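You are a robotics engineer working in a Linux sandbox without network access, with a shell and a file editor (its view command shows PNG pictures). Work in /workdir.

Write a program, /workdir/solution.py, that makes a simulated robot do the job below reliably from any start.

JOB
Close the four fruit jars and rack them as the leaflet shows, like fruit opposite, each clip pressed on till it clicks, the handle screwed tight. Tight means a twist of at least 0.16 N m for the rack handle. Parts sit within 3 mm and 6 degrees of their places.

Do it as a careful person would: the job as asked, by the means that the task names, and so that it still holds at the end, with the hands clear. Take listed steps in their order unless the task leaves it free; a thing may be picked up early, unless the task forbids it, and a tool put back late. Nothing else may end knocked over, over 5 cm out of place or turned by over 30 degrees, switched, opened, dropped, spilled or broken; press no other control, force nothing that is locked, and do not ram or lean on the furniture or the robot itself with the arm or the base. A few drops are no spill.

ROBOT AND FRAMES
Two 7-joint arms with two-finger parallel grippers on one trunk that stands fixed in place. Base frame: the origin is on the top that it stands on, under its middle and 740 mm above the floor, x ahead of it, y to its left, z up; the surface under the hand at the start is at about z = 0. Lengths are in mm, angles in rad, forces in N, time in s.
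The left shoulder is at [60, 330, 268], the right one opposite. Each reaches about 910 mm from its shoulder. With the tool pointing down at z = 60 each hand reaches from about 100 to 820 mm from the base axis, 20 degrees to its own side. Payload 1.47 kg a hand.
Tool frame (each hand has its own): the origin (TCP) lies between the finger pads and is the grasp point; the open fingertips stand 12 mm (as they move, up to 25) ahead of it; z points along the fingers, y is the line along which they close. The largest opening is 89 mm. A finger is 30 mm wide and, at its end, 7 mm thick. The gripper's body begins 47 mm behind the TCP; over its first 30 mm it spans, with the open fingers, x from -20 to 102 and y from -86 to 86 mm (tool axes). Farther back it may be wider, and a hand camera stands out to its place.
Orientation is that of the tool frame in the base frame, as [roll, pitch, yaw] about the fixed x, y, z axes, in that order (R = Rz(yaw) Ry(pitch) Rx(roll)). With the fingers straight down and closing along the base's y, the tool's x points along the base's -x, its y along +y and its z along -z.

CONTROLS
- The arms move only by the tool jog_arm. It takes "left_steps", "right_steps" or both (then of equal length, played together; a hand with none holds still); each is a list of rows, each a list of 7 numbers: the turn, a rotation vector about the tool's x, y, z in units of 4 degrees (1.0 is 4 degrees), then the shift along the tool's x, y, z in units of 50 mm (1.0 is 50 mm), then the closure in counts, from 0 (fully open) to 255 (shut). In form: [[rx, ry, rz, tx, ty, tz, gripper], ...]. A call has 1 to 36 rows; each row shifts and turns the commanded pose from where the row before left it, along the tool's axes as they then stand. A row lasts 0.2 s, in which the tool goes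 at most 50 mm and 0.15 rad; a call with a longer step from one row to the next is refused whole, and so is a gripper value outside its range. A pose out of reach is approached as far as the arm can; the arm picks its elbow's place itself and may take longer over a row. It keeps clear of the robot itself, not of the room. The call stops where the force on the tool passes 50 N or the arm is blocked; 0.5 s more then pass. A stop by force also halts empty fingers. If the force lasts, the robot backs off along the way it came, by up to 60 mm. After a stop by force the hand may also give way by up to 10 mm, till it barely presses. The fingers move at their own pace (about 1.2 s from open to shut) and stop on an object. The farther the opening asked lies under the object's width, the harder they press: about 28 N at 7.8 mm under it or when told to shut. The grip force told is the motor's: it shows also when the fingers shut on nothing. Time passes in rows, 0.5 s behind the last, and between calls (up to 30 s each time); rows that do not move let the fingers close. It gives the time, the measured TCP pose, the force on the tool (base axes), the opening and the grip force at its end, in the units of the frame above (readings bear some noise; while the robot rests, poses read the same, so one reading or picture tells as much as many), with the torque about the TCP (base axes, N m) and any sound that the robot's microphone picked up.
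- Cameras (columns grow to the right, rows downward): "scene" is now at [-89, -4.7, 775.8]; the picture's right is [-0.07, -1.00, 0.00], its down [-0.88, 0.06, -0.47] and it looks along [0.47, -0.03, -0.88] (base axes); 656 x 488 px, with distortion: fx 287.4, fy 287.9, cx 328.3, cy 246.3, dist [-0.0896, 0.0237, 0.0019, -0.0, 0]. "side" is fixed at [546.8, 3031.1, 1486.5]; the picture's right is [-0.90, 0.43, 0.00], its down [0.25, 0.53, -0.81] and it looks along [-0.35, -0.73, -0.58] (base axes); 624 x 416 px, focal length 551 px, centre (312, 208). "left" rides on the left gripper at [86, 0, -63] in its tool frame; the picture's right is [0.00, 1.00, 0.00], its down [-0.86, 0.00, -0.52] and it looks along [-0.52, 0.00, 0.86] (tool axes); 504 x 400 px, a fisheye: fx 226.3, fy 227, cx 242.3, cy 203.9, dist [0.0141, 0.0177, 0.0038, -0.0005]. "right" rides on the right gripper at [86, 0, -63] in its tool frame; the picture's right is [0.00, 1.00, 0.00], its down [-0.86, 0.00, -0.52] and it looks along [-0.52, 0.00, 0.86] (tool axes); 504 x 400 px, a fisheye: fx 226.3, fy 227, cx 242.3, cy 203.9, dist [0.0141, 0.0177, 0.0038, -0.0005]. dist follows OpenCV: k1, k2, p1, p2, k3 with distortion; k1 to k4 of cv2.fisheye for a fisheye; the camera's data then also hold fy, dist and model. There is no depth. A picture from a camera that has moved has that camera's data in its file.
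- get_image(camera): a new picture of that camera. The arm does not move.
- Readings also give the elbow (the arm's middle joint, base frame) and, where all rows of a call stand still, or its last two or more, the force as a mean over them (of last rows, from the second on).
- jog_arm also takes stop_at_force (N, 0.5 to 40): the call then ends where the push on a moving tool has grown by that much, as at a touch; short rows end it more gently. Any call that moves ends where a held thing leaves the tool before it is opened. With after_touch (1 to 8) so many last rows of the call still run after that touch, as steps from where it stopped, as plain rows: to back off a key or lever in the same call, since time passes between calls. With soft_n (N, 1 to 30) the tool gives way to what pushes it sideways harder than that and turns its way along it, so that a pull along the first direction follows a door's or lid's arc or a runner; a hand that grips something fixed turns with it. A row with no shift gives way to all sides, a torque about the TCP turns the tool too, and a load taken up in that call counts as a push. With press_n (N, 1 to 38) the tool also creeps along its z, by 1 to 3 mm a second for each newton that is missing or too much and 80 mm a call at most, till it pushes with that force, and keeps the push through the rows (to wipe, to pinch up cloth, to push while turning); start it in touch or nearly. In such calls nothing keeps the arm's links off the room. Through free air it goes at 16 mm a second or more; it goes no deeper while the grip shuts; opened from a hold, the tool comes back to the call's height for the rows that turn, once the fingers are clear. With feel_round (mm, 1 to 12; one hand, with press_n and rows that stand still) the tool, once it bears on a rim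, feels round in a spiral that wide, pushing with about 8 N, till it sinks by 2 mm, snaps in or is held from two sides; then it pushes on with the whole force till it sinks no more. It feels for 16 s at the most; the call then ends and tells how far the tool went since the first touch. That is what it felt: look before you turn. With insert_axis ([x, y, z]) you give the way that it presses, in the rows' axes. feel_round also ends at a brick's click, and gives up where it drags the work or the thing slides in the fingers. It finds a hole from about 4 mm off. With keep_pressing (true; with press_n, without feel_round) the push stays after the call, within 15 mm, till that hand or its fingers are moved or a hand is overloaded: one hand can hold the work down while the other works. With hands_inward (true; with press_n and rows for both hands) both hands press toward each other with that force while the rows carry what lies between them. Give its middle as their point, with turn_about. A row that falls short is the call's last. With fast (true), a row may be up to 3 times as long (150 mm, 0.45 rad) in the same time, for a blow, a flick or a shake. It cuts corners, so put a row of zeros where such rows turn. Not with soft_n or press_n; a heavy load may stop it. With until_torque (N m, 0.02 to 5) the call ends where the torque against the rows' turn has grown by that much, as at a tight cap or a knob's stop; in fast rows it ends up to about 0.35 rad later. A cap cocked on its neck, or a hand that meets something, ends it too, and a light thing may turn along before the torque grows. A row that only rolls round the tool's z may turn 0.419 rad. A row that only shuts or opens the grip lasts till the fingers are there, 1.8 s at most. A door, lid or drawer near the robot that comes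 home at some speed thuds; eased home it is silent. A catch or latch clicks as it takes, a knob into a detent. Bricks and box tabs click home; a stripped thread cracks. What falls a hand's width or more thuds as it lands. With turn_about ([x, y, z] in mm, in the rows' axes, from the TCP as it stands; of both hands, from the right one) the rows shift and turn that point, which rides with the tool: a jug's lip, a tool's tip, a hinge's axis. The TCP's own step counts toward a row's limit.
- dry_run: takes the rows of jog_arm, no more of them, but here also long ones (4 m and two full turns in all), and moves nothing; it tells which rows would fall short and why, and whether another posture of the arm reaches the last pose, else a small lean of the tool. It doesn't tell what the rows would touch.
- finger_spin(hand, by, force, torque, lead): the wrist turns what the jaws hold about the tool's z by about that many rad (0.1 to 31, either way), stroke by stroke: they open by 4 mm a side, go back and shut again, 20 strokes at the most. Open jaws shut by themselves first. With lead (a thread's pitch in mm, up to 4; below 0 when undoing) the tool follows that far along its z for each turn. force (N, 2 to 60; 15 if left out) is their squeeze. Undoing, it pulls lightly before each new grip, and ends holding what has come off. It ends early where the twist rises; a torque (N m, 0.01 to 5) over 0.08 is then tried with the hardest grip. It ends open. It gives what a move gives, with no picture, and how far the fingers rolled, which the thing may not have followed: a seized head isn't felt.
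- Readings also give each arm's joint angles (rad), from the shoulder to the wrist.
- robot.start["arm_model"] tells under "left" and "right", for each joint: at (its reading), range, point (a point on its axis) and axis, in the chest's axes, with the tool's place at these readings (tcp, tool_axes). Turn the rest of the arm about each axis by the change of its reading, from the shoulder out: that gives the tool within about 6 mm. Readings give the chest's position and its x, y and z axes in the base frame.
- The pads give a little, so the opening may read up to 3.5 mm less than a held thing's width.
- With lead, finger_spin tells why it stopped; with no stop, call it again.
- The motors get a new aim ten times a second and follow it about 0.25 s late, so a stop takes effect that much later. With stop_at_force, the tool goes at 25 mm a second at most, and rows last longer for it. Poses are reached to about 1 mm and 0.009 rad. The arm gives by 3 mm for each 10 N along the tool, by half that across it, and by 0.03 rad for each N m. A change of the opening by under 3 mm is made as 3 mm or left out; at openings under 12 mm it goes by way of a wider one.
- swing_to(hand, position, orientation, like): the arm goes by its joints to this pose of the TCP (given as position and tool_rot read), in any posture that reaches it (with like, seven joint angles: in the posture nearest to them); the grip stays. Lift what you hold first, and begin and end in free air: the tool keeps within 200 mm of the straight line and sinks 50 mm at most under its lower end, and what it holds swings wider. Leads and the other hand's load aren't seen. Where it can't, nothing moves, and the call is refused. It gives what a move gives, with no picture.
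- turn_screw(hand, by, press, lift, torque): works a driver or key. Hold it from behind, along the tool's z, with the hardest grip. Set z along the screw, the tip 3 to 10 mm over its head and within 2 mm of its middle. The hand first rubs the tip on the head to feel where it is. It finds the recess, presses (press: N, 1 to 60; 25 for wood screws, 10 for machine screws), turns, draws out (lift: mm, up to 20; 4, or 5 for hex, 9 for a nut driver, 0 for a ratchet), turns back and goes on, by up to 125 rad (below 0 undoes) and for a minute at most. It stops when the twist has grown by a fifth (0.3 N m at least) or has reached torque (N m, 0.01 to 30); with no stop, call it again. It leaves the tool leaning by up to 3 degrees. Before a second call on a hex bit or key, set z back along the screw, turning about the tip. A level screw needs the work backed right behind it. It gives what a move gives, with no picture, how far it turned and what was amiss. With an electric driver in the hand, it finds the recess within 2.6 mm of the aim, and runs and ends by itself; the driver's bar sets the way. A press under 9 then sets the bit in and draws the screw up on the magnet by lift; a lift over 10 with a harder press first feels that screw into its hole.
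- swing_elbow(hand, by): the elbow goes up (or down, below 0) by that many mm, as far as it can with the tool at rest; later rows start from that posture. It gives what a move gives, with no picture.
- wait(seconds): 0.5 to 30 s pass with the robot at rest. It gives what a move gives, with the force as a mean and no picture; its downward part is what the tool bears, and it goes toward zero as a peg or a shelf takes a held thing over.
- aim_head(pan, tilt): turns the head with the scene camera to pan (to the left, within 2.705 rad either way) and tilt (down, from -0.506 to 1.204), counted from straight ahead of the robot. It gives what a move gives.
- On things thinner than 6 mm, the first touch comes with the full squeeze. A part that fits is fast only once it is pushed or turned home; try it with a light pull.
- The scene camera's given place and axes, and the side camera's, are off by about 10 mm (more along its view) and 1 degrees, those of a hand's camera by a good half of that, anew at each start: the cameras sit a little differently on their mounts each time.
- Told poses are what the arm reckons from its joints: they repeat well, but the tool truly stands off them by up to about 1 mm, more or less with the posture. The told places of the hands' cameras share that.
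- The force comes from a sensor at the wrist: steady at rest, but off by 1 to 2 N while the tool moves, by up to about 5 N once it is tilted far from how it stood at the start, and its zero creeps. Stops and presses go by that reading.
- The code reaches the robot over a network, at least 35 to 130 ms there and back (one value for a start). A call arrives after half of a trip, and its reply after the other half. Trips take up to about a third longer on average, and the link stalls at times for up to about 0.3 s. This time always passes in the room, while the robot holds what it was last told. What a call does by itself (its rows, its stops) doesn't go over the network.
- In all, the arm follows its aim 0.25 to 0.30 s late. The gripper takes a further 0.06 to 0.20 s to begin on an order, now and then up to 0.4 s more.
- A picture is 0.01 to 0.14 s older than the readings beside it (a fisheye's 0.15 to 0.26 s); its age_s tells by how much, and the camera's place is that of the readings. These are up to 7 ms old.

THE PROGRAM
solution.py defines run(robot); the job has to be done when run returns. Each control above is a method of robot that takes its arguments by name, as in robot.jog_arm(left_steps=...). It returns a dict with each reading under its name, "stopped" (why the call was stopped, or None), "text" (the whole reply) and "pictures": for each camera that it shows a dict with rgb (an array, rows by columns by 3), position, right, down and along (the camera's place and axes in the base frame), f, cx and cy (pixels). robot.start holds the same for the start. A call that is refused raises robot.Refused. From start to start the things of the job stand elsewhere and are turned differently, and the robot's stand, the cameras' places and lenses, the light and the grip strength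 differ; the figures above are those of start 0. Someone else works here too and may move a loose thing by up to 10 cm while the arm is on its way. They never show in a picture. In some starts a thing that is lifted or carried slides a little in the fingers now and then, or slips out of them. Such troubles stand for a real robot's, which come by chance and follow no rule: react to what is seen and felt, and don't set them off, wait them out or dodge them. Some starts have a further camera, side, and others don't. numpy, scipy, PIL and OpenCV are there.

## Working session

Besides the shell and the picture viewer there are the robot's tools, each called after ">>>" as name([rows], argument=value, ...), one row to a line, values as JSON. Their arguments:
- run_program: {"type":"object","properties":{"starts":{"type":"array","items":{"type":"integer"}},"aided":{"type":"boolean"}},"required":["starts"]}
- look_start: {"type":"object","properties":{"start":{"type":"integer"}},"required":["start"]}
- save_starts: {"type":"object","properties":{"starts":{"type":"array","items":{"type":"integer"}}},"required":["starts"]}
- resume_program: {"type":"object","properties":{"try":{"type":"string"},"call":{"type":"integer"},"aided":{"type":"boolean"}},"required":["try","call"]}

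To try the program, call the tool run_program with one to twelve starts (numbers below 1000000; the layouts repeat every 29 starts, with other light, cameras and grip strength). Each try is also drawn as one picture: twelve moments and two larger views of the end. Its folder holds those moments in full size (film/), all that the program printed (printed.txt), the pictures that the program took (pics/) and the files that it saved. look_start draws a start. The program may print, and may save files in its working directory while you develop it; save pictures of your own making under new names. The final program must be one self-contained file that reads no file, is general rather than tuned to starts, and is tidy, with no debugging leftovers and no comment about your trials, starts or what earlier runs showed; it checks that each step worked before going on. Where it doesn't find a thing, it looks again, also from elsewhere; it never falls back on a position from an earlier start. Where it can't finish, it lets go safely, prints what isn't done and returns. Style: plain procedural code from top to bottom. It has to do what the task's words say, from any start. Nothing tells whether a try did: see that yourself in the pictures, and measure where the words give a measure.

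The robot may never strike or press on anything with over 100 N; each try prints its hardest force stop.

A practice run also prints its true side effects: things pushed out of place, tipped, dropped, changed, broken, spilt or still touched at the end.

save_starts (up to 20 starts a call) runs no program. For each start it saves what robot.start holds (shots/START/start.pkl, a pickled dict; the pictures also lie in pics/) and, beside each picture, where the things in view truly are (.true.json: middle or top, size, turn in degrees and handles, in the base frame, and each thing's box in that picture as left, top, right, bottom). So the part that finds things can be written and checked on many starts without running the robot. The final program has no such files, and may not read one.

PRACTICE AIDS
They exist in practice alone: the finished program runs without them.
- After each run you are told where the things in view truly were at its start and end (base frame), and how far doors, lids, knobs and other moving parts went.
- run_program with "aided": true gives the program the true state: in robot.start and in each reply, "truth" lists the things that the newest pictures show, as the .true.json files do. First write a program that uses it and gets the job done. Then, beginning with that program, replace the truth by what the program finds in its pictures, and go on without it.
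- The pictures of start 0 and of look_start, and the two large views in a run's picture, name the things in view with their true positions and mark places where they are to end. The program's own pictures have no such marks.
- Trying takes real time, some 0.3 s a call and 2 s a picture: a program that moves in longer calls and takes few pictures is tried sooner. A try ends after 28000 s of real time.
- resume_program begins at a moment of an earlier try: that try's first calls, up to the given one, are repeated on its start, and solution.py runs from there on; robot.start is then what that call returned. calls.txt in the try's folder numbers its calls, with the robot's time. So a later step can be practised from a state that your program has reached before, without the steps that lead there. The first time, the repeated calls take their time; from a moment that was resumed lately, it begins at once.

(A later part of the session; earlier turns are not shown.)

```bash
cd /workdir && cat src/p6_carry.py
```

```text
# ---------------------------------------------------------------- grips

def tilt_of(part):
    return tipped([part.get("tilt", (0, 0))])[0]


def frame_of(part):
    """A part's own frame: the middle of its underside and its axes, as if it stood upright."""
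    if part["kind"] == "handle":
        y = unit(np.cross(-part["stem"], part["axis"]))
        return part["at"] + HANDLE_LENGTH * part["stem"], np.array([np.cross(y, -part["stem"]), y, -part["stem"]]).T
    rot = tilt_of(part) @ turn(UP, part.get("yaw", 0))
    if part.get("standing", True):
        return part["at"], rot
    if part.get("way") == "upturned":
        return part["at"] + HEIGHTS[part["kind"]] * UP, rot @ turn((1, 0, 0), 180)
    if part["kind"] in ON_SIDE:
        back, height = ON_SIDE[part["kind"]]
        return part["at"] - back * rot[:, 1] + height * UP, rot @ turn((1, 0, 0), -90)
    return part["at"] - 57 * rot[:, 0] + 26 * UP, rot @ turn((0, 1, 0), 87)


def part_at(kind, at, rot):
    """The part whose own frame is (at, rot), set down on the bench."""
    part = {"kind": kind, "at": at_height(at, 0), "yaw": bearing(rot[:, 0]), "standing": rot[2, 2] > 0.7}
    if kind == "handle":
        part.update(at=at + HANDLE_LENGTH * rot[:, 2], stem=-rot[:, 2], axis=rot[:, 0])
    elif kind in ON_SIDE and abs(rot[2, 2]) > 0.7:
        part["way"] = "standing" if part["standing"] else "upturned"
    elif kind in ON_SIDE:
        part.update(at=at_height(at + ON_SIDE[kind][0] * rot[:, 2], 0), yaw=bearing(rot[:, 2]) - 90, way="lying")
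    elif not part["standing"]:
        part.update(at=at_height(at + 57 * rot[:, 2], 0), yaw=bearing(rot[:, 2]))
    return part


def balls_of(kind):
    """A part as balls (x, y, z, radius) in its own frame."""
    if kind == "handle":
        return np.array([(x, 0, HANDLE_LENGTH, 11) for x in range(-24, 25, 12)]
                        + [(0, 0, z, 13 if z < 15 else 7) for z in range(9, 126, 9)])
    if kind == "clip":
        return np.array([(x, 0, 27, 9) for x in range(-28, 29, 8)] + [(0, 0, 36, 10)]
                        + [(x, 0, z, 9) for x in (-29, 29) for z in (7, 17)])
    rings = {"ring": [(25.5, 1.5, 20, 5)], "lid": [(22, 7, 12, 9), (9, 7, 4, 10)]}.get(
        kind, [(20, 8, 10, 9), (0, 30, 1, 29), (22, 59, 12, 10), (0, 52, 1, 22)])
    return np.concatenate([np.c_[circle(radius, z, count), np.full(count, size)] for radius, z, count, size in rings])


def pinches(tip, closing, approach, size, opening, cost, floor=1.2, **more):
    """The two ways of shutting the fingers on something of that size, their tips' middle at tip or above the floor."""
    options = []
    for y in (closing, -closing):
        r = np.array([np.cross(y, approach), y, approach]).T
        lowest = tip[2] - 15 * abs(r[2, 0]) - (opening / 2 + 7) * abs(r[2, 1])
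        p = tip - approach * (tip_reach(size) + max(0, floor - lowest) / max(-approach[2], 0.1))
        options.append({"p": p, "r": r, "back": -HOVER * approach, "size": size, "opening": opening, "cost": cost,
                        "rests": False, "final": True, **more})
    return options


def round_grips(part):
    """Jars are taken by the flange, lids by the rim, and rings by their wall."""
    options, at = [], part["at"]
    if not part.get("standing", True):
        mouth, across = heading(part["yaw"]), heading(part["yaw"] + 90)
        for tilt in (30, 22, 10, 0, -25):
            approach = turn(across, tilt) @ -UP
            options += pinches(at - 30 * mouth + 27.5 * UP + 11 * approach, across, approach, 52, 72, (30 - tilt) / 20)
        return options
    for yaw in range(0, 360 if part["kind"] == "ring" else 180, 15):
        across = heading(yaw)
        if part["kind"] == "ring":
            options += pinches(at + 23.2 * across, across, -UP, 10.4, 22, 0, 0, rests=True)
            for tilt in (-18, 18):
                approach = turn(across, tilt) @ -UP
                tip = at + 25.3 * across + 10.5 * unit(approach * (1, 1, 0)) + 4.6 * UP
                for opening in (20, 14):
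                    options += pinches(tip, across, approach, 6.5, opening, 8 - opening / 4, 0, rests=True, final=False)
            continue
        for tilt in (0, -15, 15, -30, 30, -42, 42):
            approach = turn(across, tilt) @ -UP
            if part["kind"] == "lid":
                tip = at + 2 * UP + 9 * unit(approach * (1, 1, 0)) + 15 * abs(np.sin(np.radians(tilt))) * UP
            else:
                tip = at + 57 * UP + 22 * approach
            for opening in (76, 67):
                options += pinches(tip, across, approach, 56.8, opening, abs(tilt) / 15 + (76 - opening) / 12)
    if part["kind"] in JARS and at[2] > 4:
        return [{**option, "back": HOVER * UP} for option in options]
    if np.any(part.get("tilt")) or over_rack(part):
        rot = tilt_of(part)
        plumb = [{**o, "p": o["p"] + (rot - np.eye(3)) @ at_height(o["p"] - at, 0), "cost": 1}
                 for o in options if part["kind"] == "ring" and o["final"]]
        options = plumb + [{**o, "p": at + rot @ (o["p"] - at), "r": rot @ o["r"], "back": rot @ o["back"]}
                           for o in options]
        return [{**o, "cost": o["cost"] + sunk(o)} for o in options if sunk(o) < 4 - world["margin"]]
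    return options


def righting_grips(part):
    """Grips that lay an upturned lid or clip on its side, or lay flat a lid that stands on its rim."""
    options, is_lid = [], part["kind"] == "lid"
    for yaw in part["yaw"] + np.arange(0, 360 if part["way"] == "upturned" else 1, 30 if is_lid else 180):
        at, rot = frame_of({**part, "yaw": yaw})
        for tilt in np.radians((0, 22, 30, 60, 68)):
            sin, cos = np.sin(tilt), np.cos(tilt)
            if not is_lid:
                tip, approach = (0, 6.8 - 15 * cos, 14), (0, sin, cos)
            elif part["way"] == "upturned":
                tip, approach = (0, 9, 12 - 15 * sin), (0, sin, cos)
            else:
                tip, approach = (0, 9, 2 + 15 * cos), (0, cos, -sin)
            options += pinches(at + rot @ tip, rot[:, 0], rot @ approach, 56.8 if is_lid else 64.4, 76,
                               4 * abs(cos - 0.86), yaw=yaw)
    return options


def sunk(option):
    """How far a grip's fingertips would be in the bench, the board or the rack's frame."""
    tips = np.array([(x, side * y, tip_reach(option["size"])) for x in range(-15, 16, 5) for side in (-1, 1)
                     for y in np.arange(option["size"] / 2, option["opening"] / 2 + 8, 2)])
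    tips = option["p"] + tips @ option["r"].T
    return max(0, (floor_under(tips) - tips[:, 2]).max())


def width_grips(clip):
    """Grips low down across a fallen clip's width, which serve to shift it however it leans."""
    options, along, across = [], heading(clip["yaw"]), heading(clip["yaw"] + 90)
    for offset in (0, -24, 24, -34, 34):
        tip = clip["at"] + offset * along
        floor = floor_under(tip) + 1.2 + 0.3 * abs(offset)
        for tilt in range(-45, 46, 15):
            options += pinches(at_height(tip, floor + 3), across, turn(across, tilt) @ -UP, 16, 28,
                               2 + abs(offset) / 12, floor, final=False)
    return [option for option in options if sunk(option) < 1]


def clip_grips(clip):
    """A standing clip is pressed on by its hump, from above; the other grips serve to stand it up or shift it."""
    options, at = [], clip["at"]
    along, legs = heading(clip["yaw"]), heading(clip["yaw"] - 90)
    if clip["standing"]:
        options += pinches(at + 29.3 * UP, along, -UP, 14.8, 28, 0, rests=True)
        for tilt in range(-45, 46, 15):
            options += pinches(at + 30 * UP, along, turn(along, tilt) @ -UP, 14.8, 26, 1, 30, final=False)
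            options += pinches(at + 24 * UP, legs, turn(legs, tilt) @ -UP, 16, 28, 1, final=False)
        return options
    for tilt in (30, 22, 40, 15, 0, -15, -30, -40):
        cos, sin = np.cos(np.radians(tilt)), np.sin(np.radians(tilt))
        approach, height = sin * legs - cos * UP, (1.2 + 15 * abs(sin)) * UP
        for opening in (78, 72):
            cost = abs(tilt - 30) / 25 + (78 - opening) / 6
            options += pinches(at + (27 - 15 * cos) * legs + height, along, approach, 64.4, opening, cost)
        if -15 <= tilt <= 22:
            back = 2 + 15 * cos + 16 * max(-sin, 0) / cos
            options += pinches(at - back * legs + height, along, approach, 14.8, 26, 3.5)
        options += pinches(at - 6.5 * legs + height, legs, sin * along - cos * UP, 13.5, 26, 2 + abs(tilt) / 30,
                           final=False)
    return options


def stem_grips(point, stem, floor, cost):
    """Grips on a lying stem at a point, the fingertips above that floor; dearer where just their corners reach it."""
    options = []
    for roll in (0, -15, 15, -30, 30, -45, 45):
        closing = turn(stem, roll) @ unit(np.cross(UP, stem))
        for pitch in (30, 15, 0, -20, -40):
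            approach = turn(closing, pitch) @ np.cross(closing, stem)
            for depth in (7, 3):
                for option in pinches(point + depth * approach, closing, approach, 10, 22, cost, floor + 1.2):
                    short = max(0, (point - option["p"]) @ approach - 23.5)
                    option["cost"] += abs(roll) / 25 + (30 - pitch) / 30 + (7 - depth) / 5 + short
                    if short <= abs(pitch) / 8:
                        options.append(option)
    return options


def handle_grips(handle):
    """A standing handle is taken by its bar, a lying one by its stem; an end of the bar serves to shift it."""
    at, rot = frame_of(handle)
    if handle["standing"]:
        return pinches(handle["at"] + 20.4 * handle["stem"], rot[:, 1], handle["stem"], 18.4, 44, 0,
                       final=not over_rack(handle))
    options, stem = [], rot[:, 2]
    for length in (90, 103, 70, 50, 35):
        point = at + length * stem
        point[2] = max(point[2], floor_under(point) + 5)
        for floor in set(floor_under(point + circle(18, 0, 12))):
            options += stem_grips(point, stem, floor, abs(90 - length) / 30)
    for outward in (rot[:, 0], -rot[:, 0]):
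        down = np.cross(outward, stem) * np.sign(np.cross(stem, outward)[2])
        for tilt in np.radians((0, 15, 30)):
            approach = np.cos(tilt) * down - np.sin(tilt) * outward
            options += pinches(handle["at"] + 22.5 * outward + 7 * down, stem, approach, 18.4, 30, 3, final=False)
    return options


def grips_of(part):
    kind, way = part["kind"], part.get("way")
    if part.get("faint") and way != "lying" and part["at"][2] < RESTS["clip"]:
        return width_grips(part)
    if (kind, way) == ("clip", "upturned"):
        return righting_grips(part) + width_grips(part)
    if kind == "lid" and way in ("upturned", "lying"):
        return righting_grips(part)
    return {"clip": clip_grips, "handle": handle_grips}.get(kind, round_grips)(part)


def as_load(part, option, p, r):
    """How a part sits in a tool that has shut on it at the pose (p, r)."""
    at, rot = frame_of({**part, "yaw": option["yaw"]} if "yaw" in option else part)
    load = {"kind": part["kind"], "size": option["size"], "opening": option["opening"],
            "level": part["kind"] in JARS and part.get("standing", True),
            "extras": {key: part[key] for key in ("top",) if key in part}}
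    return seated(load, (at - p) @ r, r.T @ rot)


def seated(load, at, rot):
    balls = balls_of(load["kind"])
    return {**load, "at": at, "rot": rot, "balls": np.c_[at + balls[:, :3] @ rot.T, balls[:, 3]]}


# ---------------------------------------------------------------- places

def all_round(at, rot, cost=0.0, step=30):
    """A place (at, rot, cost) for a part, turned every way about the upright."""
    return [(at, turn(UP, yaw) @ rot, cost) for yaw in range(0, 360, step)]


def free_spots(part, righted):
    """Places on the bare bench within easy reach for a part, as it is or righted by a quarter turn.

    An upturned clip is best left leaning, so that it falls onto its side.
    """
    grid = bench_grid((140, 560), (-520, 380), 20, 15).reshape(-1, 3)
    room = 55 + gap_to_room(grid[:, None], np.array([55.0]), [part])
    reach = {side: np.linalg.norm(grid[:, :2] - (60, side * 330), axis=1) for side in (-1, 1)}
    cost = ((95 - room) / 10 + np.linalg.norm(grid - world["rack"]["at"], axis=1) / 250
            + np.maximum(0, 250 - np.linalg.norm(grid, axis=1)) / 25
            + 3 * (not righted) * (np.linalg.norm(grid - part["at"], axis=1) < 80)
            + sum(weight * (np.maximum(0, reach[side] - 540) + np.maximum(0, 280 - reach[side])) / 60
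                  for side, weight in ((-1, 1.0), (1, 0.3))))
    spots = []
    for i in np.argsort(cost):
        if room[i] > 45 and on_bench(grid[i], 50) and all(apart(grid[i], spot) > 70 for spot, _ in spots):
            spots.append((grid[i], cost[i]))
    rot = frame_of({**part, "tilt": (0, 0)})[1]
    if righted:
        rot = turn((1, 0, 0), -90 * (part.get("way") == "upturned"))
    elif part["kind"] == "handle":
        rot = swung_onto(rot[:, 2], UP if part["standing"] else rot[:, 2] * (1, 1, 0)) @ rot
    height = {"handle": 10, "clip": 8, "lid": 28.5}.get(part["kind"], 26)
    if abs(rot[2, 2]) > 0.7:
        height = HEIGHTS[part["kind"]] if rot[2, 2] < 0 else 0
    middle = balls_of(part["kind"])[:, :3].mean(0) * (0, 0, 1)
    places = [(at_height(spot - turned @ middle, height), turned, cost)
              for spot, cost in spots[:6] for _, turned, _ in all_round(spot, rot)]
    if righted or not places:
        return places
    if (part["kind"], part.get("way")) == ("clip", "upturned"):
        toppling = [(at - 8 * UP, rot @ turn((1, 0, 0), 50), cost) for at, rot, cost in places]
        return toppling + [(at, rot, cost + 5) for at, rot, cost in places]
    return with_room_to_grip(part, places)


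def with_room_to_grip(part, places):
    """The places, dearer where the hand would lack the room to take the part up again."""
    ats, rots = (np.array([place[k] for place in places]) for k in (0, 1))
    gaps = [np.full(len(places), np.inf)]
    for option in sorted(grips_of(part), key=lambda option: (not option["final"], option["cost"]))[:2]:
        load = as_load(part, option, option["p"], option["r"])
        r = rots @ load["rot"].T
        gaps.append(hand_gap(ats - r @ load["at"], r, option["opening"], [part]))
    return [(at, rot, cost + max(0, 8 - gap) / 2) for (at, rot, cost), gap in zip(places, np.min(gaps, 0))]


def rack_places(kind, socket):
    """The places for a part on the stack in a socket, or for the handle on the stud."""
    rack = world["rack"]
    at = at_height(rack["at"] if kind == "handle" else sockets()[socket], RESTS[kind])
    return all_round(at, turn(UP, rack["yaw"] + 90), step=180 if kind == "clip" else 20)


def put_options(load, places, skip=()):
    """The tool poses that hold the load a little above each of the places, where it has room."""
    options = []
    for number, (at, rot, cost) in enumerate(places):
< truncated lines 291-308 >
...his hand can take a part and put it at one of the places."""
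    puts, good = {}, []
    for _ in range(5):
        ranked = rank_poses(hand, grips, skip)
        for option in ranked:
            style = style_of(option["load"])
            if style not in puts and not (good and sum(map(bool, puts.values())) >= 3):
                puts[style] = rank_poses(hand, put_options(option["load"], places, [part]), [part], most=24)
            if puts.get(style):
                onward = min(put["cost"] / 2 + 0.5 * max(0, abs(put["q"][4] - option["q"][4]) - 1.5) ** 2
                             * (1 + 4 * option["load"]["level"]) for put in puts[style])
                good.append({**option, "cost": option["cost"] + onward})
        if not ranked or any(option["cost"] < 7 for option in good):
            break
        grips = [option for option in grips if style_of(option["load"]) not in puts]
        puts = {}
    return sorted(good, key=lambda option: option["cost"])


def plan_pick(part, places, final, ignore=()):
    """The hand, and its grips best first, that can take a part and put it at one of the places."""
    grips = []
    for option in grips_of(part):
        doubt = sum(3 * (apart(option["p"], p) < 15 and abs(option["r"][:, 1] @ r[:, 1]) > 0.9)
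                    + 2 * (angle_between(option["r"], r) < 25)
                    for p, r in world["failed grips"] if apart(option["p"], p) < 45)
        if doubt < 10 and (option["final"] or not final):
            grips.append({**option, "cost": option["cost"] + doubt,
                          "load": as_load(part, option, option["p"], option["r"])})
    skip = [part, *ignore] + parts_of("board") * (part["kind"] == "ring" or bool(np.any(part.get("tilt"))))
    plans = []
    for hand in sorted(HANDS, key=lambda hand: hand != state["working"]):
        if not state[hand]["mount"].any() or (plans and plans[0][2] < 4):
            continue
        good = plan_hand(hand, part, grips, places, skip)
        if good:
            plans.append((hand, good, good[0]["cost"] + (hand != state["working"])))
    return min(plans, key=lambda plan: plan[2])[:2] if plans else None


def plan_move(part, places):
    """The hand, the grips and the goal for a part's next move; None if there is none.

    A standing part goes straight to its places. One that doesn't is first righted on a free spot,
    and one that is hard to get at, or has fallen onto something, is first shifted as it is.
    """
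    if (part["at"][2] < 4 or part["kind"] in ("ring", "handle")) and not np.any(part.get("tilt")):
        goal = places if part.get("standing", True) else free_spots(part, True)
        plan = plan_pick(part, goal, True)
        if plan:
            return *plan, goal
    goal = free_spots(part, False)
    plan = plan_pick(part, goal, False)
    return plan and (*plan, goal)


# ---------------------------------------------------------------- picking up and setting down

def see_again(view, part):
    """The part as a close view shows it, near where it was thought to be; None if it isn't there."""
    kind = part["kind"]
    if kind == "clip":
        seen = fit_clip([view], (*part["at"][:2], part["yaw"]), part["way"], 9, part["at"][2])
        return seen if seen["score"] > 0.19 else None
    if kind in JARS and not part.get("standing", True):
        seen = fit_fallen_jar([view], (*part["at"][:2], part["yaw"]), 9, 20)
        return {**seen, "kind": kind} if seen["score"] > 0.4 else None
    if part.get("way") == "lying":
        return part
    if kind != "handle":
        tilt = part.get("tilt", (0, 0))
        rise = 6 * (kind == "ring" and not np.any(tilt))
        seen = fit_jar([view], part, 12) if kind in JARS else fit_round([view], kind, part["at"], 12, rise, tilt)
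        return seen if seen["score"] > 0.25 else None
    bar = blue_blob(view, part["at"], 50)
    if bar is None or apart(bar[0], part["at"]) > 12:
        return None
    if not part["standing"] or over_rack(part):
        return part if apart(bar[0], part["at"]) < 4 else None
    foot = fit_round([view], "foot", at_height(bar[0], 0), 4.6)
    return {**part, "at": at_height(foot["at"] if foot["score"] > 0.4 else bar[0], HANDLE_LENGTH),
            "axis": heading(bar[1]) * np.sign(heading(bar[1]) @ part["axis"])}


def check_grip(hand):
    load, width = state[hand]["load"], reading(hand, "grip_width")
    if width < 3:
        lose_load(hand)
    if abs(width - load["size"]) > 3.5:
        load["size"] = width
        raise Trouble(f"the {load['kind']} sits askew in the fingers")


def is_held_down(hand):
    """Whether the load stays where it is under a light pull."""
    rest, hanging = state[hand]["aim"][0], state[hand]["load"]["hanging"]
    held = any(shift(hand, UP)[f"{hand}_force"][2] < hanging - 3.5 for _ in range(6))
    if held:
        glide(hand, rest)
    return held


def on_thread(hand):
    """Whether the load is the handle and has taken the stud's thread; it then counts as started, not as a load."""
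    load, (p, r) = state[hand]["load"], state[hand]["aim"]
    foot, stud = p + r @ load["at"], at_height(world["rack"]["at"], STUD_TOP)
    if load["kind"] == "handle" and np.linalg.norm(foot - stud) < 25 and is_held_down(hand):
        state[hand]["load"] = state["retreat"] = None
        world.update(handle="started", pivot=foot)
    return world["handle"] == "started"


def check_free(hand):
    """Make sure that lifting the load won't take the rack along."""
    if on_thread(hand):
        raise Trouble("the handle is on its thread already")


def aim_at(hand, part, grips):
    """Hover over a part for the first of the grips that can be reached, and fit that grip to a last look."""
    take_turn(hand)
    option = hover_at(hand, grips, f"the {part['kind']}")
    if part["kind"] == "handle":
        open_up(hand)
    seen, just_found = see_again(take_view(hand), part), part.pop("just found", False)
    if seen is None and not just_found:
        forget(part)
        miss(part["kind"], part["at"], "isn't where it was")
    world["failed grips"].append((option["p"], option["r"]))
    old_at, old_rot = frame_of(part)
    part.update(seen or {})
    at, rot = frame_of(part)
    p, r = at + rot @ old_rot.T @ (option["p"] - old_at), rot @ old_rot.T @ option["r"]
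    if hand_gap(p[None], r[None], option["opening"], option["skip"])[0] < world["margin"] - 3:
        raise Trouble(f"the {part['kind']} has moved")
    set_fingers(hand, option["opening"])
    check_reach(hand, p + 2 * r[:, 2], r)
    return {**option, "p": p, "r": r}


def pick(hand, part, grips):
    """Take a part and lift it."""
    part["tries"] = part.get("tries", 0) + 1
    option = aim_at(hand, part, grips)
    p, r = option["p"], option["r"]
    state["retreat"] = p + option["back"]
    glide(hand, p + option["back"], r)
    if settle(hand, p - 7 * r[:, 2], r) and feel(hand, (12 if option["rests"] else 7) * r[:, 2], 3):
        shift(hand, -0.4 * r[:, 2])
    forget(part)
    if (pose(hand)[0] - p) @ r[:, 2] < (-5 if option["rests"] else -3):
        miss(part["kind"], part["at"], "doesn't let the fingers down")
    hanging = reading(hand, "force")[2] - 1
    if abs(grip(hand, 0) - option["size"]) > 3.5:
        grip(hand, option["opening"])
        miss(part["kind"], part["at"], "isn't between the fingers")
    state[hand]["load"] = {**as_load(part, option, *((p, r) if option["rests"] else pose(hand))), "hanging": hanging}
    check_free(hand)
    shift(hand, option["back"], step=12.0)
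    state["retreat"] = None
    check_grip(hand)
    world["failed grips"].pop()


def carry_to(hand, places, what, extra_cost=lambda q: 0):
    """Bring the load over the best of the places, and return that place's number."""
    ranked = rank_poses(hand, put_options(state[hand]["load"], places))
    option = hover_at(hand, sorted(ranked, key=lambda option: option["cost"] + extra_cost(option["q"])), what)
    check_grip(hand)
    state[hand]["load"]["hanging"] = reading(hand, "force")[2]
    return option["place"]


def touch_down(hand, at, rot, clear, depth=5):
    """Lower the load from clear above a place until it rests; returns how far above the place that is."""
    load = state[hand]["load"]
    r = rot @ load["rot"].T
    p = at - r @ load["at"]
    if state[hand]["aim"][0][2] < p[2] + clear:
        check_free(hand)
        glide(hand, at_height(state[hand]["aim"][0], p[2] + clear))
    glide(hand, at_height(p, min(state[hand]["aim"][0][2], p[2] + max(clear, CLEAR_HEIGHT - at[2]))), r)
    state["retreat"] = p + HOVER * UP
    rests = not settle(hand, p + clear * UP, r, load["at"]) or feel(hand, -(clear + depth) * UP, 2.5)
    check_grip(hand)
    if not rests:
        state[hand]["load"] = seated(load, load["at"] + depth * UP @ r, load["rot"])
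        raise Trouble(f"the {load['kind']} finds nothing to rest on")
    return pose(hand)[0][2] - p[2]


def take_up_slide(hand, at, rot, high):
    """Feel on the ledge beside its place how far the load has slid down in the fingers, and allow for that."""
    load, r = state[hand]["load"], state[hand]["aim"][1]
    ledge = LEDGES[load["kind"]]
    slid = touch_down(hand, at + 7 * r[:, 1], rot, high + ledge + 4) - ledge
    if slid > 18:
        raise Trouble(f"something is in the {load['kind']}'s way")
    if slid > 1.5:
        state[hand]["load"] = seated(load, load["at"] - slid * UP @ r, load["rot"])
    return slid > 1.5


def seat_load(hand, at, rot, spacing):
    """Lower the load into its place; where it lands high, try round about, so far apart."""
    kind = state[hand]["load"]["kind"]
    ledge, seated_below, highs = LEDGES[kind], {"lid": 2.2, "handle": 3.8}.get(kind, 8.0), []
    for hop, aside in enumerate([0 * UP, *circle(spacing, 0, 6), *circle(1.85 * spacing, 0, 12)]):
        high = touch_down(hand, at + aside, rot, ledge + (5 if hop else 16))
        if high > (ledge + 1.5 if hop else seated_below) and take_up_slide(hand, at, rot, high):
            high = touch_down(hand, at + aside, rot, ledge + 5)
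        if high < -1.5 and kind == "handle":
            raise Trouble("the handle has missed the stud")
        if high <= seated_below:
            return
        highs.append(high)
    if kind == "lid" and np.allclose(highs, ledge, atol=1):
        state[hand]["load"]["extras"].update(way="upturned", standing=False)
        raise Trouble("the lid is upside down")
    raise Trouble(f"the {kind} won't go down into its place")


def let_go(hand, opening):
    """Open the fingers, draw them back along their own line, and rise."""
    state[hand]["load"] = state["retreat"] = None
    grip(hand, opening)
    z = state[hand]["aim"][1][:, 2]
    shift(hand, -WITHDRAW * z, step=12.0)
    shift(hand, (HOVER + WITHDRAW * z[2]) * UP)


def see_foot(hand):
    """If the load is the handle, hanging by its bar, work out from the place of its foot how it leans."""
    load, (p, r) = state[hand]["load"], pose(hand)
    if load["kind"] != "handle" or load["rot"][2, 2] > -0.9:
        return
    foot = fit_round([take_view(hand)], "foot", p + r @ load["at"], 24)
    if foot["score"] > 0.4:
        at, bar = (foot["at"] - p) @ r, load["at"] + HANDLE_LENGTH * load["rot"][:, 2]
        state[hand]["load"] = seated(load, at, swung_onto(load["rot"][:, 2], bar * (1, 0, 1) - at) @ load["rot"])


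def set_down(hand, places):
    """Put the load on the bench at one of the places; it is a known part again."""
    at, rot, _ = places[carry_to(hand, places, "a free spot")]
    see_foot(hand)
    touch_down(hand, at, rot, 24, 22)
    load, (p, r) = state[hand]["load"], pose(hand)
    part = part_at(load["kind"], at_height(p + r @ load["at"], at[2]), r @ load["rot"])
    world["parts"].append({**part, **load["extras"]})
    if part["kind"] == "handle":
        state[hand]["load"] = None
        grip(hand, load["size"] + 5)
    let_go(hand, load["opening"] + 14 * (part["kind"] == "handle"))


def shift_part(part):
    """Put a part on a free spot as it is; tells whether there was a way to."""
    goal = free_spots(part, False)
    plan = plan_pick(part, goal, False)
    if plan:
        pick(plan[0], part, plan[1])
        set_down(plan[0], goal)
    return bool(plan)


def make_room(part):
    """Shift a neighbour that keeps the hands from a part, unless the part lies on it; else make do with less room."""
    spots = free_spots(part, False)
    beside = [known for known in world["parts"] if known is not part and known["kind"] not in ("rack", "board")
              and not (np.any(part.get("tilt")) and any(apart(post, part["at"]) < 26 for post in posts_of(known)))]
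    for neighbour in sorted(beside, key=lambda known: apart(known["at"], part["at"]))[:3]:
        if plan_pick(part, spots, False, [neighbour]) and shift_part(neighbour):
            return
    racked = [(apart(socket, part["at"]), k) for k, socket in enumerate(sockets())
              if 0 < len(world["rack"]["stacks"][k]) < len(LAYERS)]
    if racked and min(racked)[0] < BY_SOCKET and part["kind"] not in JARS:
        loosen(min(racked)[1])
        forget(part)
        world["sought"] = (part["kind"], part["at"])
        raise Trouble(f"a jar has to make way for the {part['kind']}")
    world["failed grips"] = world["failed grips"][1:]
    world["margin"] = max(world["margin"] - 2.5, -6.5)
    raise Trouble(f"no hand can take the {part['kind']}")


def loose_parts(kind):
    """The loose parts of a kind, in the order to try them; they are looked for if none is known."""
    for thorough in (False, True):
        if not parts_of(kind):
            search_for(kind, thorough)
    if not parts_of(kind):
        world["sought"] = (kind, world["rack"]["at"])
        if kind == "clip":
            world["faintest clip"] = max(world["faintest clip"] - 0.045, 0.22)
        if world["hidden"] == kind:
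            world["hidden"] = None
            for socket in range(len(SOCKETS)):
                loosen(socket)
        raise Trouble(f"no {kind} is to be seen")
    return sorted(parts_of(kind), key=lambda part: (part.get("tries", 0), "top" not in part, not part.get("standing"),
                                                    -part["at"][1]))


def fetch(kind, socket):
    """Pick up a part so that it can be put in its place in the rack; returns the hand that holds it."""
    for moves in range(6):
        parts, places = loose_parts(kind), rack_places(kind, socket)
        if strays():
            raise Trouble("the rack has to be cleared first")
        if moves >= 3:
            world["margin"] = max(world["margin"] - 2.5, -6.5)
        for part in parts:
            plan = plan_move(part, places)
            if plan:
                hand, grips, goal = plan
                pick(hand, part, grips)
                if goal is places:
                    return hand
                set_down(hand, goal)
                break
        else:
            make_room(parts[0])
    raise Trouble(f"the {kind} can't be brought to its place")
```

```bash
cd /workdir && cat src/p7_job.py && sed -n 286,312p src/p6_carry.py
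```

```text
# ---------------------------------------------------------------- the steps of the job

def without_load(view):
    (p, r), balls = view["pose"], state[view["hand"]]["load"]["balls"]
    return without(view, np.c_[p + balls[:, :3] @ r.T, balls[:, 3] + 2])


def check_lids(view):
    """Make sure that the lids which aren't clipped yet still lie on their jars, as far as the view shows them."""
    for socket, stack in enumerate(world["rack"]["stacks"]):
        green = green_on_jar([view], sockets()[socket])
        if stack[-1:] == ["lid"] and len(green) >= 12 and green.mean() < 0.3:
            world["doubtful"].add(socket)
            raise Trouble("a jar doesn't show its lid")


def bring_to_rack(hand, kind, socket, extra_cost=lambda q: 0):
    """Bring the load over its place in the rack, and return that place as it is seen from there."""
    for _ in range(3):
        before = world["rack"]["at"]
        number = carry_to(hand, rack_places(kind, socket), "the rack", extra_cost)
        view = without_load(take_view(hand))
        if not see_rack([view], 10):
            views = [without_load(view) for view in look_round(hand, before, 380)]
            find_rack(views)
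            see_rack(views, 20)
        elif apart(before, world["rack"]["at"]) < 6:
            check_lids(view)
            at, rot, _ = rack_places(kind, socket)[number]
            if kind in ("ring", "lid", "clip"):
                top = world["rack"]["stacks"][socket][-1]
                seen = fit_round([view], top, at_height(at, SEATS[top]), 4.6)
                at = at + 0.75 * at_height(seen["at"] - at, 0) * (seen["score"] > 0.3)
            return at, rot
    raise Trouble("the rack doesn't stay put")


def add_jar(kind, socket):
    """Put a jar into a socket; if it doesn't show there afterwards, it counts as loose again."""
    def sits(views):
        seen = fit_jar(views, jar, 6) if views else None
        return not views or (seen["score"] > 0.25 and apart(seen["at"], at) < 3.5)

    hand = fetch(kind, socket)
    at, rot = bring_to_rack(hand, kind, socket)
    jar = {"kind": kind, "at": at, **state[hand]["load"]["extras"]}
    seat_load(hand, at, rot, 1.6)
    let_go(hand, 72)
    if not sits([take_view(hand)]) and not sits(look_round(hand, at, 220)):
        miss(kind, at, "doesn't sit right")
    world["rack"]["stacks"][socket].append(kind)


def centre_on_jar(hand, at):
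    """Push what lies on a jar to its middle, by shutting the fingers on the flange one way, then across."""
    take_turn(hand)
    yaws = range(0, 180, 15)
    for _ in range(2):
        options = [option for yaw in yaws for tilt in (0, -15, 15, -30, 30)
                   for option in pinches(at_height(at, 63), heading(yaw), turn(heading(yaw), tilt) @ -UP, 56.8, 80,
                                         abs(tilt) / 15)]
        option = hover_at(hand, rank_poses(hand, options), "the jar")
        state["retreat"] = option["p"] + option["back"]
        if settle(hand, option["p"], option["r"]):
            grip(hand, 56)
        let_go(hand, 80)
        yaws = bearing(option["r"][:, 1]) + np.arange(60, 121, 15)


def inspect(socket):
    """Centre what lies on the jar in a socket, and see what that is."""
    at, stack = sockets()[socket], world["rack"]["stacks"][socket]
    hand, had_lid = hand_near(at), "lid" in stack
    centre_on_jar(hand, at)
    views = [take_view(hand)]
    tops = [kind for kind in ("lid", "ring") if lies_on_jar(views, kind, at_height(at, SEATS[kind]))]
    stack[1:] = ["ring", "lid"] if "lid" in tops else tops
    world["doubtful"].discard(socket)
    if had_lid and "lid" not in stack:
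        miss("lid", at, "has come off its jar")


def add_top(kind, socket):
    """Put a ring or a lid onto the jar in a socket."""
    hand = fetch(kind, socket)
    at, rot = bring_to_rack(hand, kind, socket)
    world["doubtful"].add(socket)
    if kind == "lid":
        seat_load(hand, at, rot, 1.6)
    elif touch_down(hand, at, rot, 14) > 5:
        raise Trouble("something is in the ring's way")
    let_go(hand, 17 if kind == "ring" else 72)
    views, at = [take_view(hand)], at_height(at, SEATS[kind])
    if not lies_on_jar(views, kind, at) or (kind == "ring" and apart(fit_round(views, kind, at, 6)["at"], at) > 2.5):
        raise Trouble(f"the {kind} doesn't sit right")
    world["rack"]["stacks"][socket].append(kind)
    world["doubtful"].discard(socket)


def press_home(hand, rest):
    """Press the clip down; tells whether it clicks or, unheard, has taken hold of the jar."""
    state["heard"] = False
    for _ in range(40):
        push = np.array(reading(hand, "force")) - rest
        stopped = shift(hand, at_height(0.15 * push, -1.5 if push[2] < 38 else -0.7))["stopped"]
        if state["heard"] or stopped or push[2] > 45:
            break
    glide(hand, pose(hand)[0])
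    if state["heard"]:
        return True
    holds = shift(hand, 7 * UP, step=2.0)[f"{hand}_force"][2] < rest[2] - 1.4
    if holds:
        feel(hand, -9 * UP, 5)
    return holds


def add_clip(kind, socket):
    """Press a clip onto the lid in a socket, lying the way the leaflet shows."""
    hand = fetch(kind, socket)
    at, rot = bring_to_rack(hand, kind, socket)
    rest = np.array(reading(hand, "force"))
    for across in (0, 2, -2, 4, -4):
        if not any(touch_down(hand, at + rot @ (along, across, 0), rot, 42) < 20 for along in (0, 2.5, -2.5, 5, -5)):
            world["sought"] = (kind, at)
            raise Trouble("the clip won't go over the lid")
        if press_home(hand, rest):
            world["rack"]["stacks"][socket].append(kind)
            world["faintest clip"] = CLEAR_CLIP
            return let_go(hand, 30)
    world["doubtful"].add(socket)
    raise Trouble("the clip doesn't click")


def wrist_room(hand, q):
    """How many degrees the tool can still turn clockwise, seen from above, on the wrist alone."""
    arm = state[hand]["arm"]
    return float(np.degrees(2.75 - q[6] * np.sign(arm["axes"][6] @ arm["tool"][:, 2])))


def spin(hand, degrees, step=8.0, **options):
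    """Turn the tool clockwise about the handle's axis; tells whether the turn was stopped."""
    (p, r), pivot = state[hand]["aim"], world["pivot"]
    n = int(np.ceil(abs(degrees) / step))
    rows = [[*(-UP @ r * degrees / n / 4).tolist(), 0, 0, 0, counts(state[hand]["opening"])]] * n
    reply = command("jog_arm", **{f"{hand}_steps": rows}, turn_about=(at_height(pivot - p, 0) @ r).tolist(), **options)
    swung = turn(UP, -degrees)
    state[hand]["aim"] = (at_height(pivot + swung @ (p - pivot), pose(hand)[0][2]), swung @ r)
    if reply["stopped"]:
        state[hand]["aim"] = pose(hand)
    return bool(reply["stopped"])


def start_handle():
    """Set the handle on the stud in the rack's middle, and turn it until it has taken the thread."""
    hand = fetch("handle", None)
    see_foot(hand)
    at, rot = bring_to_rack(hand, "handle", None, lambda q: abs(wrist_room(hand, q) - 300) / 30)
    seat_load(hand, at, rot, 1.3)
    p, r = state[hand]["aim"]
    world["pivot"] = p + r @ state[hand]["load"]["at"]
    spin(hand, min(280, wrist_room(hand, joints(hand))), press_n=4, until_torque=0.09)
    if not on_thread(hand):
        raise Trouble("the handle hasn't taken the thread")


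def screw_down(hand):
    """Turn the handle half a turn at a grip until it is tight."""
    for _ in range(12):
        grip(hand, 86)
        slack, (p, r) = reading(hand, "moment")[2], pose(hand)
        glide(hand, at_height(world["pivot"], p[2]), turn(UP, bearing(-r[:, 0])) @ DOWN)
        if wrist_room(hand, joints(hand)) < 150:
            spin(hand, -180)
        settle(hand, at_height(world["pivot"], p[2]), state[hand]["aim"][1])
        if abs(grip(hand, 0) - 18.4) > 3.5:
            world["handle"] = "loose"
            let_go(hand, 86)
            miss("handle", world["pivot"], "has come off the stud")
        if spin(hand, min(180, wrist_room(hand, joints(hand))), 5.0, press_n=4, until_torque=0.09):
            for _ in range(14):
                spin(hand, 3, press_n=6)
                if reading(hand, "moment")[2] - slack >= 0.24:
                    return
    raise Trouble("the handle doesn't come tight")


def add_handle():
    if world["handle"] == "loose":
        start_handle()
    hand = state["working"]
    screw_down(hand)
    world["handle"] = "tight"
    p, r = pose(hand)
    world["parts"].append(part_at("handle", at_height(p, 17), turn(UP, bearing(r[:, 0]))))
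    let_go(hand, 60)


# ---------------------------------------------------------------- the job

def recover():
    """Get the working hand free and empty, with what it held set down, and look for what is missing."""
    hand = state["working"]
    state[hand]["aim"] = pose(hand)
    if state[hand]["load"]:
        check_free(hand)
    if state["retreat"] is not None:
        retreat, state["retreat"] = state["retreat"], None
        glide(hand, retreat, step=12.0)
    load = state[hand]["load"]
    if load:
        p, r = pose(hand)
        part = part_at(load["kind"], p + r @ load["at"], r @ load["rot"])
        set_down(hand, free_spots(part, part["standing"]))
    if state["missing"]:
        (kind, place), state["missing"] = state["missing"], None
        open_up(hand)
        below = {k for k, socket in enumerate(sockets()) if apart(socket, place) < 130}
        unseen = not search_near(kind, place)
        if place[2] > CLEAR_HEIGHT or (unseen and kind in ("ring", "lid")):
            world["doubtful"] |= below
        if unseen and kind != "handle" and over_rack({"at": place}):
            world["hidden"] = kind


def persist(step):
    """Do a step, starting it over when something goes wrong; tells whether it got done."""
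    began = state["reading"]["time"]
    for attempt in range(14):
        if state["reading"]["time"] > began + PATIENCE:
            break
        try:
            if attempt:
                recover()
            step()
            world["margin"] = 1.0
            return True
        except (Trouble, Missing, ArithmeticError, LookupError, ValueError) as trouble:
            print(f"Starting a step over: {trouble}.")
    return False


def begin(robot):
    """Take over the robot's state, and get a first idea of the room from the pictures at the start."""
    state.update(robot=robot, reading=robot.start, working="right", retreat=None, missing=None, heard=False)
    for hand in HANDS:
        state[hand] = {"arm": load_arm(robot.start, hand), "aim": pose(hand), "rest": joints(hand),
                       "opening": OPEN, "load": None, "mount": np.zeros(6), "refused": [], "parked": False}
    map_room([make_view(hand, robot.start["pictures"][hand]) for hand in HANDS])
    rack = {"kind": "rack", "at": np.array([300.0, -150, 0]), "yaw": 0.0, "stacks": [[], [], [], []]}
    world.update({"rack": rack, "parts": [rack], "handle": "loose", "failed grips": [], "margin": 1.0,
                  "doubtful": set(), "sought": None, "hidden": None, "faintest clip": CLEAR_CLIP,
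                  "heights": np.full(bench_grid(*CLUTTER_AREA, CELL).shape[:2], 150.0)})
    clear_clutter([])


def clear_round_rack():
    """Shift the parts that the filled rack would hem in, while there is room to take them."""
    filled = {**world["rack"], "stacks": np.transpose(LAYERS).tolist()}
    near = [part for kind in ("lid", "clip", "handle") for part in parts_of(kind)
            if apart(part["at"], filled["at"]) < 180]
    for part in near:
        goal = free_spots(part, False)
        now = plan_pick(part, goal, False)
        world["parts"].append(filled)
        later = plan_pick(part, goal, False)
        forget(filled)
        if now and (not later or later[1][0]["cost"] > now[1][0]["cost"] + 3.5):
            shift_part(part)


def advance():
    """Put right what is amiss in the rack, if anything is; else do the leaflet's next step."""
    stacks = world["rack"]["stacks"]
    for part in strays():
        return shift_part(part) or make_room(part)
    sought, world["sought"] = world["sought"], None
    if sought and search_near(*sought):
        return None
    for socket in [socket for socket in world["doubtful"] if 0 < len(stacks[socket]) < len(LAYERS)]:
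        return inspect(socket)
    for layer, step in enumerate((add_jar, add_top, add_top, add_clip)):
        for socket, kind in enumerate(LAYERS[layer]):
            if len(stacks[socket]) == layer:
                return step(kind, socket)
    return add_handle()


def assemble():
    """Work through the leaflet's steps, up to one that can't be done."""
    for _ in range(60):
        if world["handle"] == "tight" or not persist(advance):
            return


def stand_down():
    """Put down whatever is still held, open the fingers and take the hand clear."""
    hand = state["working"]
    state["missing"] = None
    if not persist(recover) and state[hand]["load"]:
        for _ in range(8):
            if feel(hand, -70 * UP, 3):
                break
    if state[hand]["load"] or world["handle"] == "started":
        let_go(hand, 80)
    park(hand)


def run(robot):
    begin(robot)
    if persist(survey):
        persist(clear_round_rack)
        assemble()
    persist(stand_down)
    for layer, kinds in enumerate(LAYERS):
        lacking = sum(len(stack) <= layer for stack in world["rack"]["stacks"])
        if lacking:
            print(f"Not done: {lacking} of the {kinds[0] if layer else 'jar'}s not in place.")
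    if world["handle"] != "tight":
        print("Not done: the handle not screwed tight.")

def put_options(load, places, skip=()):
    """The tool poses that hold the load a little above each of the places, where it has room."""
    options = []
    for number, (at, rot, cost) in enumerate(places):
        r = rot @ load["rot"].T
        options.append({"p": at - r @ load["at"] + 8 * UP, "r": r, "back": (HOVER - 8) * UP, "cost": cost,
                        "opening": load["opening"], "place": number})
    if not options:
        return []
    p, r = (np.array([option[key] for option in options]) for key in "pr")
    room = np.minimum(gap_to_room(*place_balls(load["balls"], p, r), [world["rack"], *skip]),
                      bench_gap(p, r, load["opening"]) - 2)
    return [option for option, gap in zip(options, room) if gap > 7 + world["margin"]]


def style_of(load):
    """What matters about a grip when the part may be put down turned any way."""
    return (load["opening"], *np.round(load["at"] / 4), *np.round(load["rot"][:, 2] * 10))


def plan_hand(hand, part, grips, places, skip):
    """The grips, best first, with which this hand can take a part and put it at one of the places."""
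    puts, good = {}, []
    for _ in range(5):
        ranked = rank_poses(hand, grips, skip)
        for option in ranked:
```

```bash
cd /workdir && sed -n 340,388p runs/056_start268/calls.txt | cut -c1-100 | paste - - - ; ls runs/056_start268/pics | grep png | tail -32 | tr '\n' ' '; grep -n "def " src/p5_survey.py src/p3_room.py src/p1_motion.py | cut -d: -f1,3 | tr '\n' ';' | cut -c1-6000
```

```text
340 473.1 s jog_arm	341 474.5 s jog_arm	342 475.7 s jog_arm
343 475.7 s get_image	344 477.7 s swing_to	345 478.9 s swing_to
346 480.7 s swing_to	347 481.9 s swing_to	348 483.0 s swing_to
349 485.7 s swing_to	350 486.9 s swing_to	351 488.1 s swing_to
352 489.2 s swing_to	353 490.6 s swing_to	354 492.0 s swing_to
355 494.2 s swing_to	356 495.4 s swing_to	357 497.4 s swing_to
358 498.6 s swing_to	359 500.1 s jog_arm	360 500.2 s get_image
361 500.3 s dry_run	362 501.1 s jog_arm	363 504.9 s jog_arm
364 505.7 s jog_arm	365 507.1 s jog_arm	366 508.8 s jog_arm
367 511.0 s jog_arm	368 512.4 s swing_to	369 513.7 s swing_to
370 514.9 s swing_to	371 515.0 s get_image	372 516.8 s swing_to
373 518.1 s swing_to	374 518.1 s get_image	375 520.2 s swing_to
376 522.1 s swing_to	377 522.1 s get_image	378 524.6 s swing_to
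379 526.9 s swing_to	380 529.1 s swing_to	381 529.2 s get_image
382 538.0 s swing_to	383 539.6 s swing_to	384 539.7 s get_image
385 541.7 s swing_to	386 542.9 s swing_to	387 543.0 s get_image
388 545.0 s swing_to		
224_right.png 230_right.png 243_right.png 251_right.png 255_right.png 268_right.png 275_right.png 279_right.png 292_right.png 302_right.png 319_left.png 330_left.png 338_left.png 344_left.png 355_left.png 362_left.png 366_left.png 376_left.png 385_left.png 403_right.png 415_right.png 418_right.png 421_right.png 425_right.png 429_right.png 432_right.png 435_right.png 439_right.png 442_right.png 446_right.png 449_right.png 453_right.png src/p5_survey.py:def other(hand);src/p5_survey.py:def park(hand);src/p5_survey.py:def take_turn(hand);src/p5_survey.py:def hand_near(place);src/p5_survey.py:def about(yaw, spread, cost=0.0);src/p5_survey.py:def look_at(hand, target, distance, yaws, tilts=(10, 0, 20));src/p5_survey.py:def look_round(hand, target, distance);src/p5_survey.py:def overview(thorough=False);src/p5_survey.py:def calibrate(hand);src/p5_survey.py:def parts_of(kind);src/p5_survey.py:def forget(*parts);src/p5_survey.py:def still_needed(kind);src/p5_survey.py:def in_rack(part);src/p5_survey.py:def over_rack(part);src/p5_survey.py:def strays();src/p5_survey.py:def loosen(socket);src/p5_survey.py:def find_rounds(views, kind);src/p5_survey.py:def take_stock(views);src/p5_survey.py:def see_rack(views, reach);src/p5_survey.py:    def score(poses);src/p5_survey.py:def find_rack(views);src/p5_survey.py:def survey();src/p5_survey.py:def survey_clips(xs, ys, fallen);src/p5_survey.py:def is_credible(views, clip);src/p5_survey.py:def note_clips(views, xs, ys, fallen);src/p5_survey.py:def search_for(kind, thorough);src/p5_survey.py:def search_near(kind, place);src/p3_room.py:def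 find_edge(views, outward, offsets, stretch);src/p3_room.py:def find_leaflets(views, normal, foot, start);src/p3_room.py:def map_room(views);src/p3_room.py:def on_bench(points, margin=0.0);src/p3_room.py:def blank_leaflets(view);src/p3_room.py:def mosaic(views, image_of, grid);src/p3_room.py:def peaks(score, grid, least, spacing);src/p3_room.py:def disc_mean(image, step, inner, outer);src/p3_room.py:def greyness(view);src/p3_room.py:def hole_darkness(view);src/p3_room.py:def spot_rack(views);src/p3_room.py:def hole_score(view, holes);src/p3_room.py:def fit_holes(view, start, spread);src/p3_room.py:def sockets();src/p3_room.py:def hole_pixels(view, rack);src/p3_room.py:def fit_mount(views, rack);src/p3_room.py:    def misfit(x);src/p1_motion.py:def miss(kind, place, reason);src/p1_motion.py:def turn(axis, degrees);src/p1_motion.py:def swung_onto(a, b);src/p1_motion.py:def tipped(tilts);src/p1_motion.py:def unit(v);src/p1_motion.py:def heading(degrees);src/p1_motion.py:def bearing(v);src/p1_motion.py:def at_height(p, z);src/p1_motion.py:def apart(p, q);src/p1_motion.py:def angle_between(r0, r1);src/p1_motion.py:def tip_reach(width);src/p1_motion.py:def load_arm(start, hand);src/p1_motion.py:def forward(hand, q);src/p1_motion.py:def inverse(hand, p, r, q, steps=25);src/p1_motion.py:def limit_margin(hand, q);src/p1_motion.py:def postures(hand, p, r);src/p1_motion.py:def awkwardness(hand, q);src/p1_motion.py:def hand_balls(width);src/p1_motion.py:def place_balls(balls, p, r);src/p1_motion.py:def arm_balls(hand, q);src/p1_motion.py:def gap_to_room(centres, radii, skip=());src/p1_motion.py:def gap_between(centres, radii, others, other_radii);src/p1_motion.py:def bench_gap(p, r, width);src/p1_motion.py:def hand_gap(p, r, width, skip=());src/p1_motion.py:def arm_gap(hand, q);src/p1_motion.py:def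 travel_gaps(hand, q);src/p1_motion.py:def command(name, **arguments);src/p1_motion.py:def lose_load(hand);src/p1_motion.py:def reading(hand, name);src/p1_motion.py:def joints(hand);src/p1_motion.py:def pose(hand);src/p1_motion.py:def counts(width);src/p1_motion.py:def grip(hand, width);src/p1_motion.py:def set_fingers(hand, width);src/p1_motion.py:def open_up(hand);src/p1_motion.py:def rows_to(hand, p, r, step);src/p1_motion.py:def glide(hand, p, r=None, step=25.0, **options);src/p1_motion.py:def check_reach(hand, p, r);src/p1_motion.py:def settle(hand, p, r, point=0 * UP);src/p1_motion.py:def shift(hand, way, **options);src/p1_motion.py:def feel(hand, way, force);src/p1_motion.py:def line_of(q0, q1);src/p1_motion.py:def free_legs(hand, legs, floors, wanted);src/p1_motion.py:def waypoints(hand, starts, ends, spread, random);src/p1_motion.py:def find_route(hand, goal);src/p1_motion.py:def travel(hand, goal, p, r);src/p1_motion.py:def rank_poses(hand, options, skip=(), extra=0, most=40);src/p1_motion.py:def hover_at(hand, ranked, what);
```

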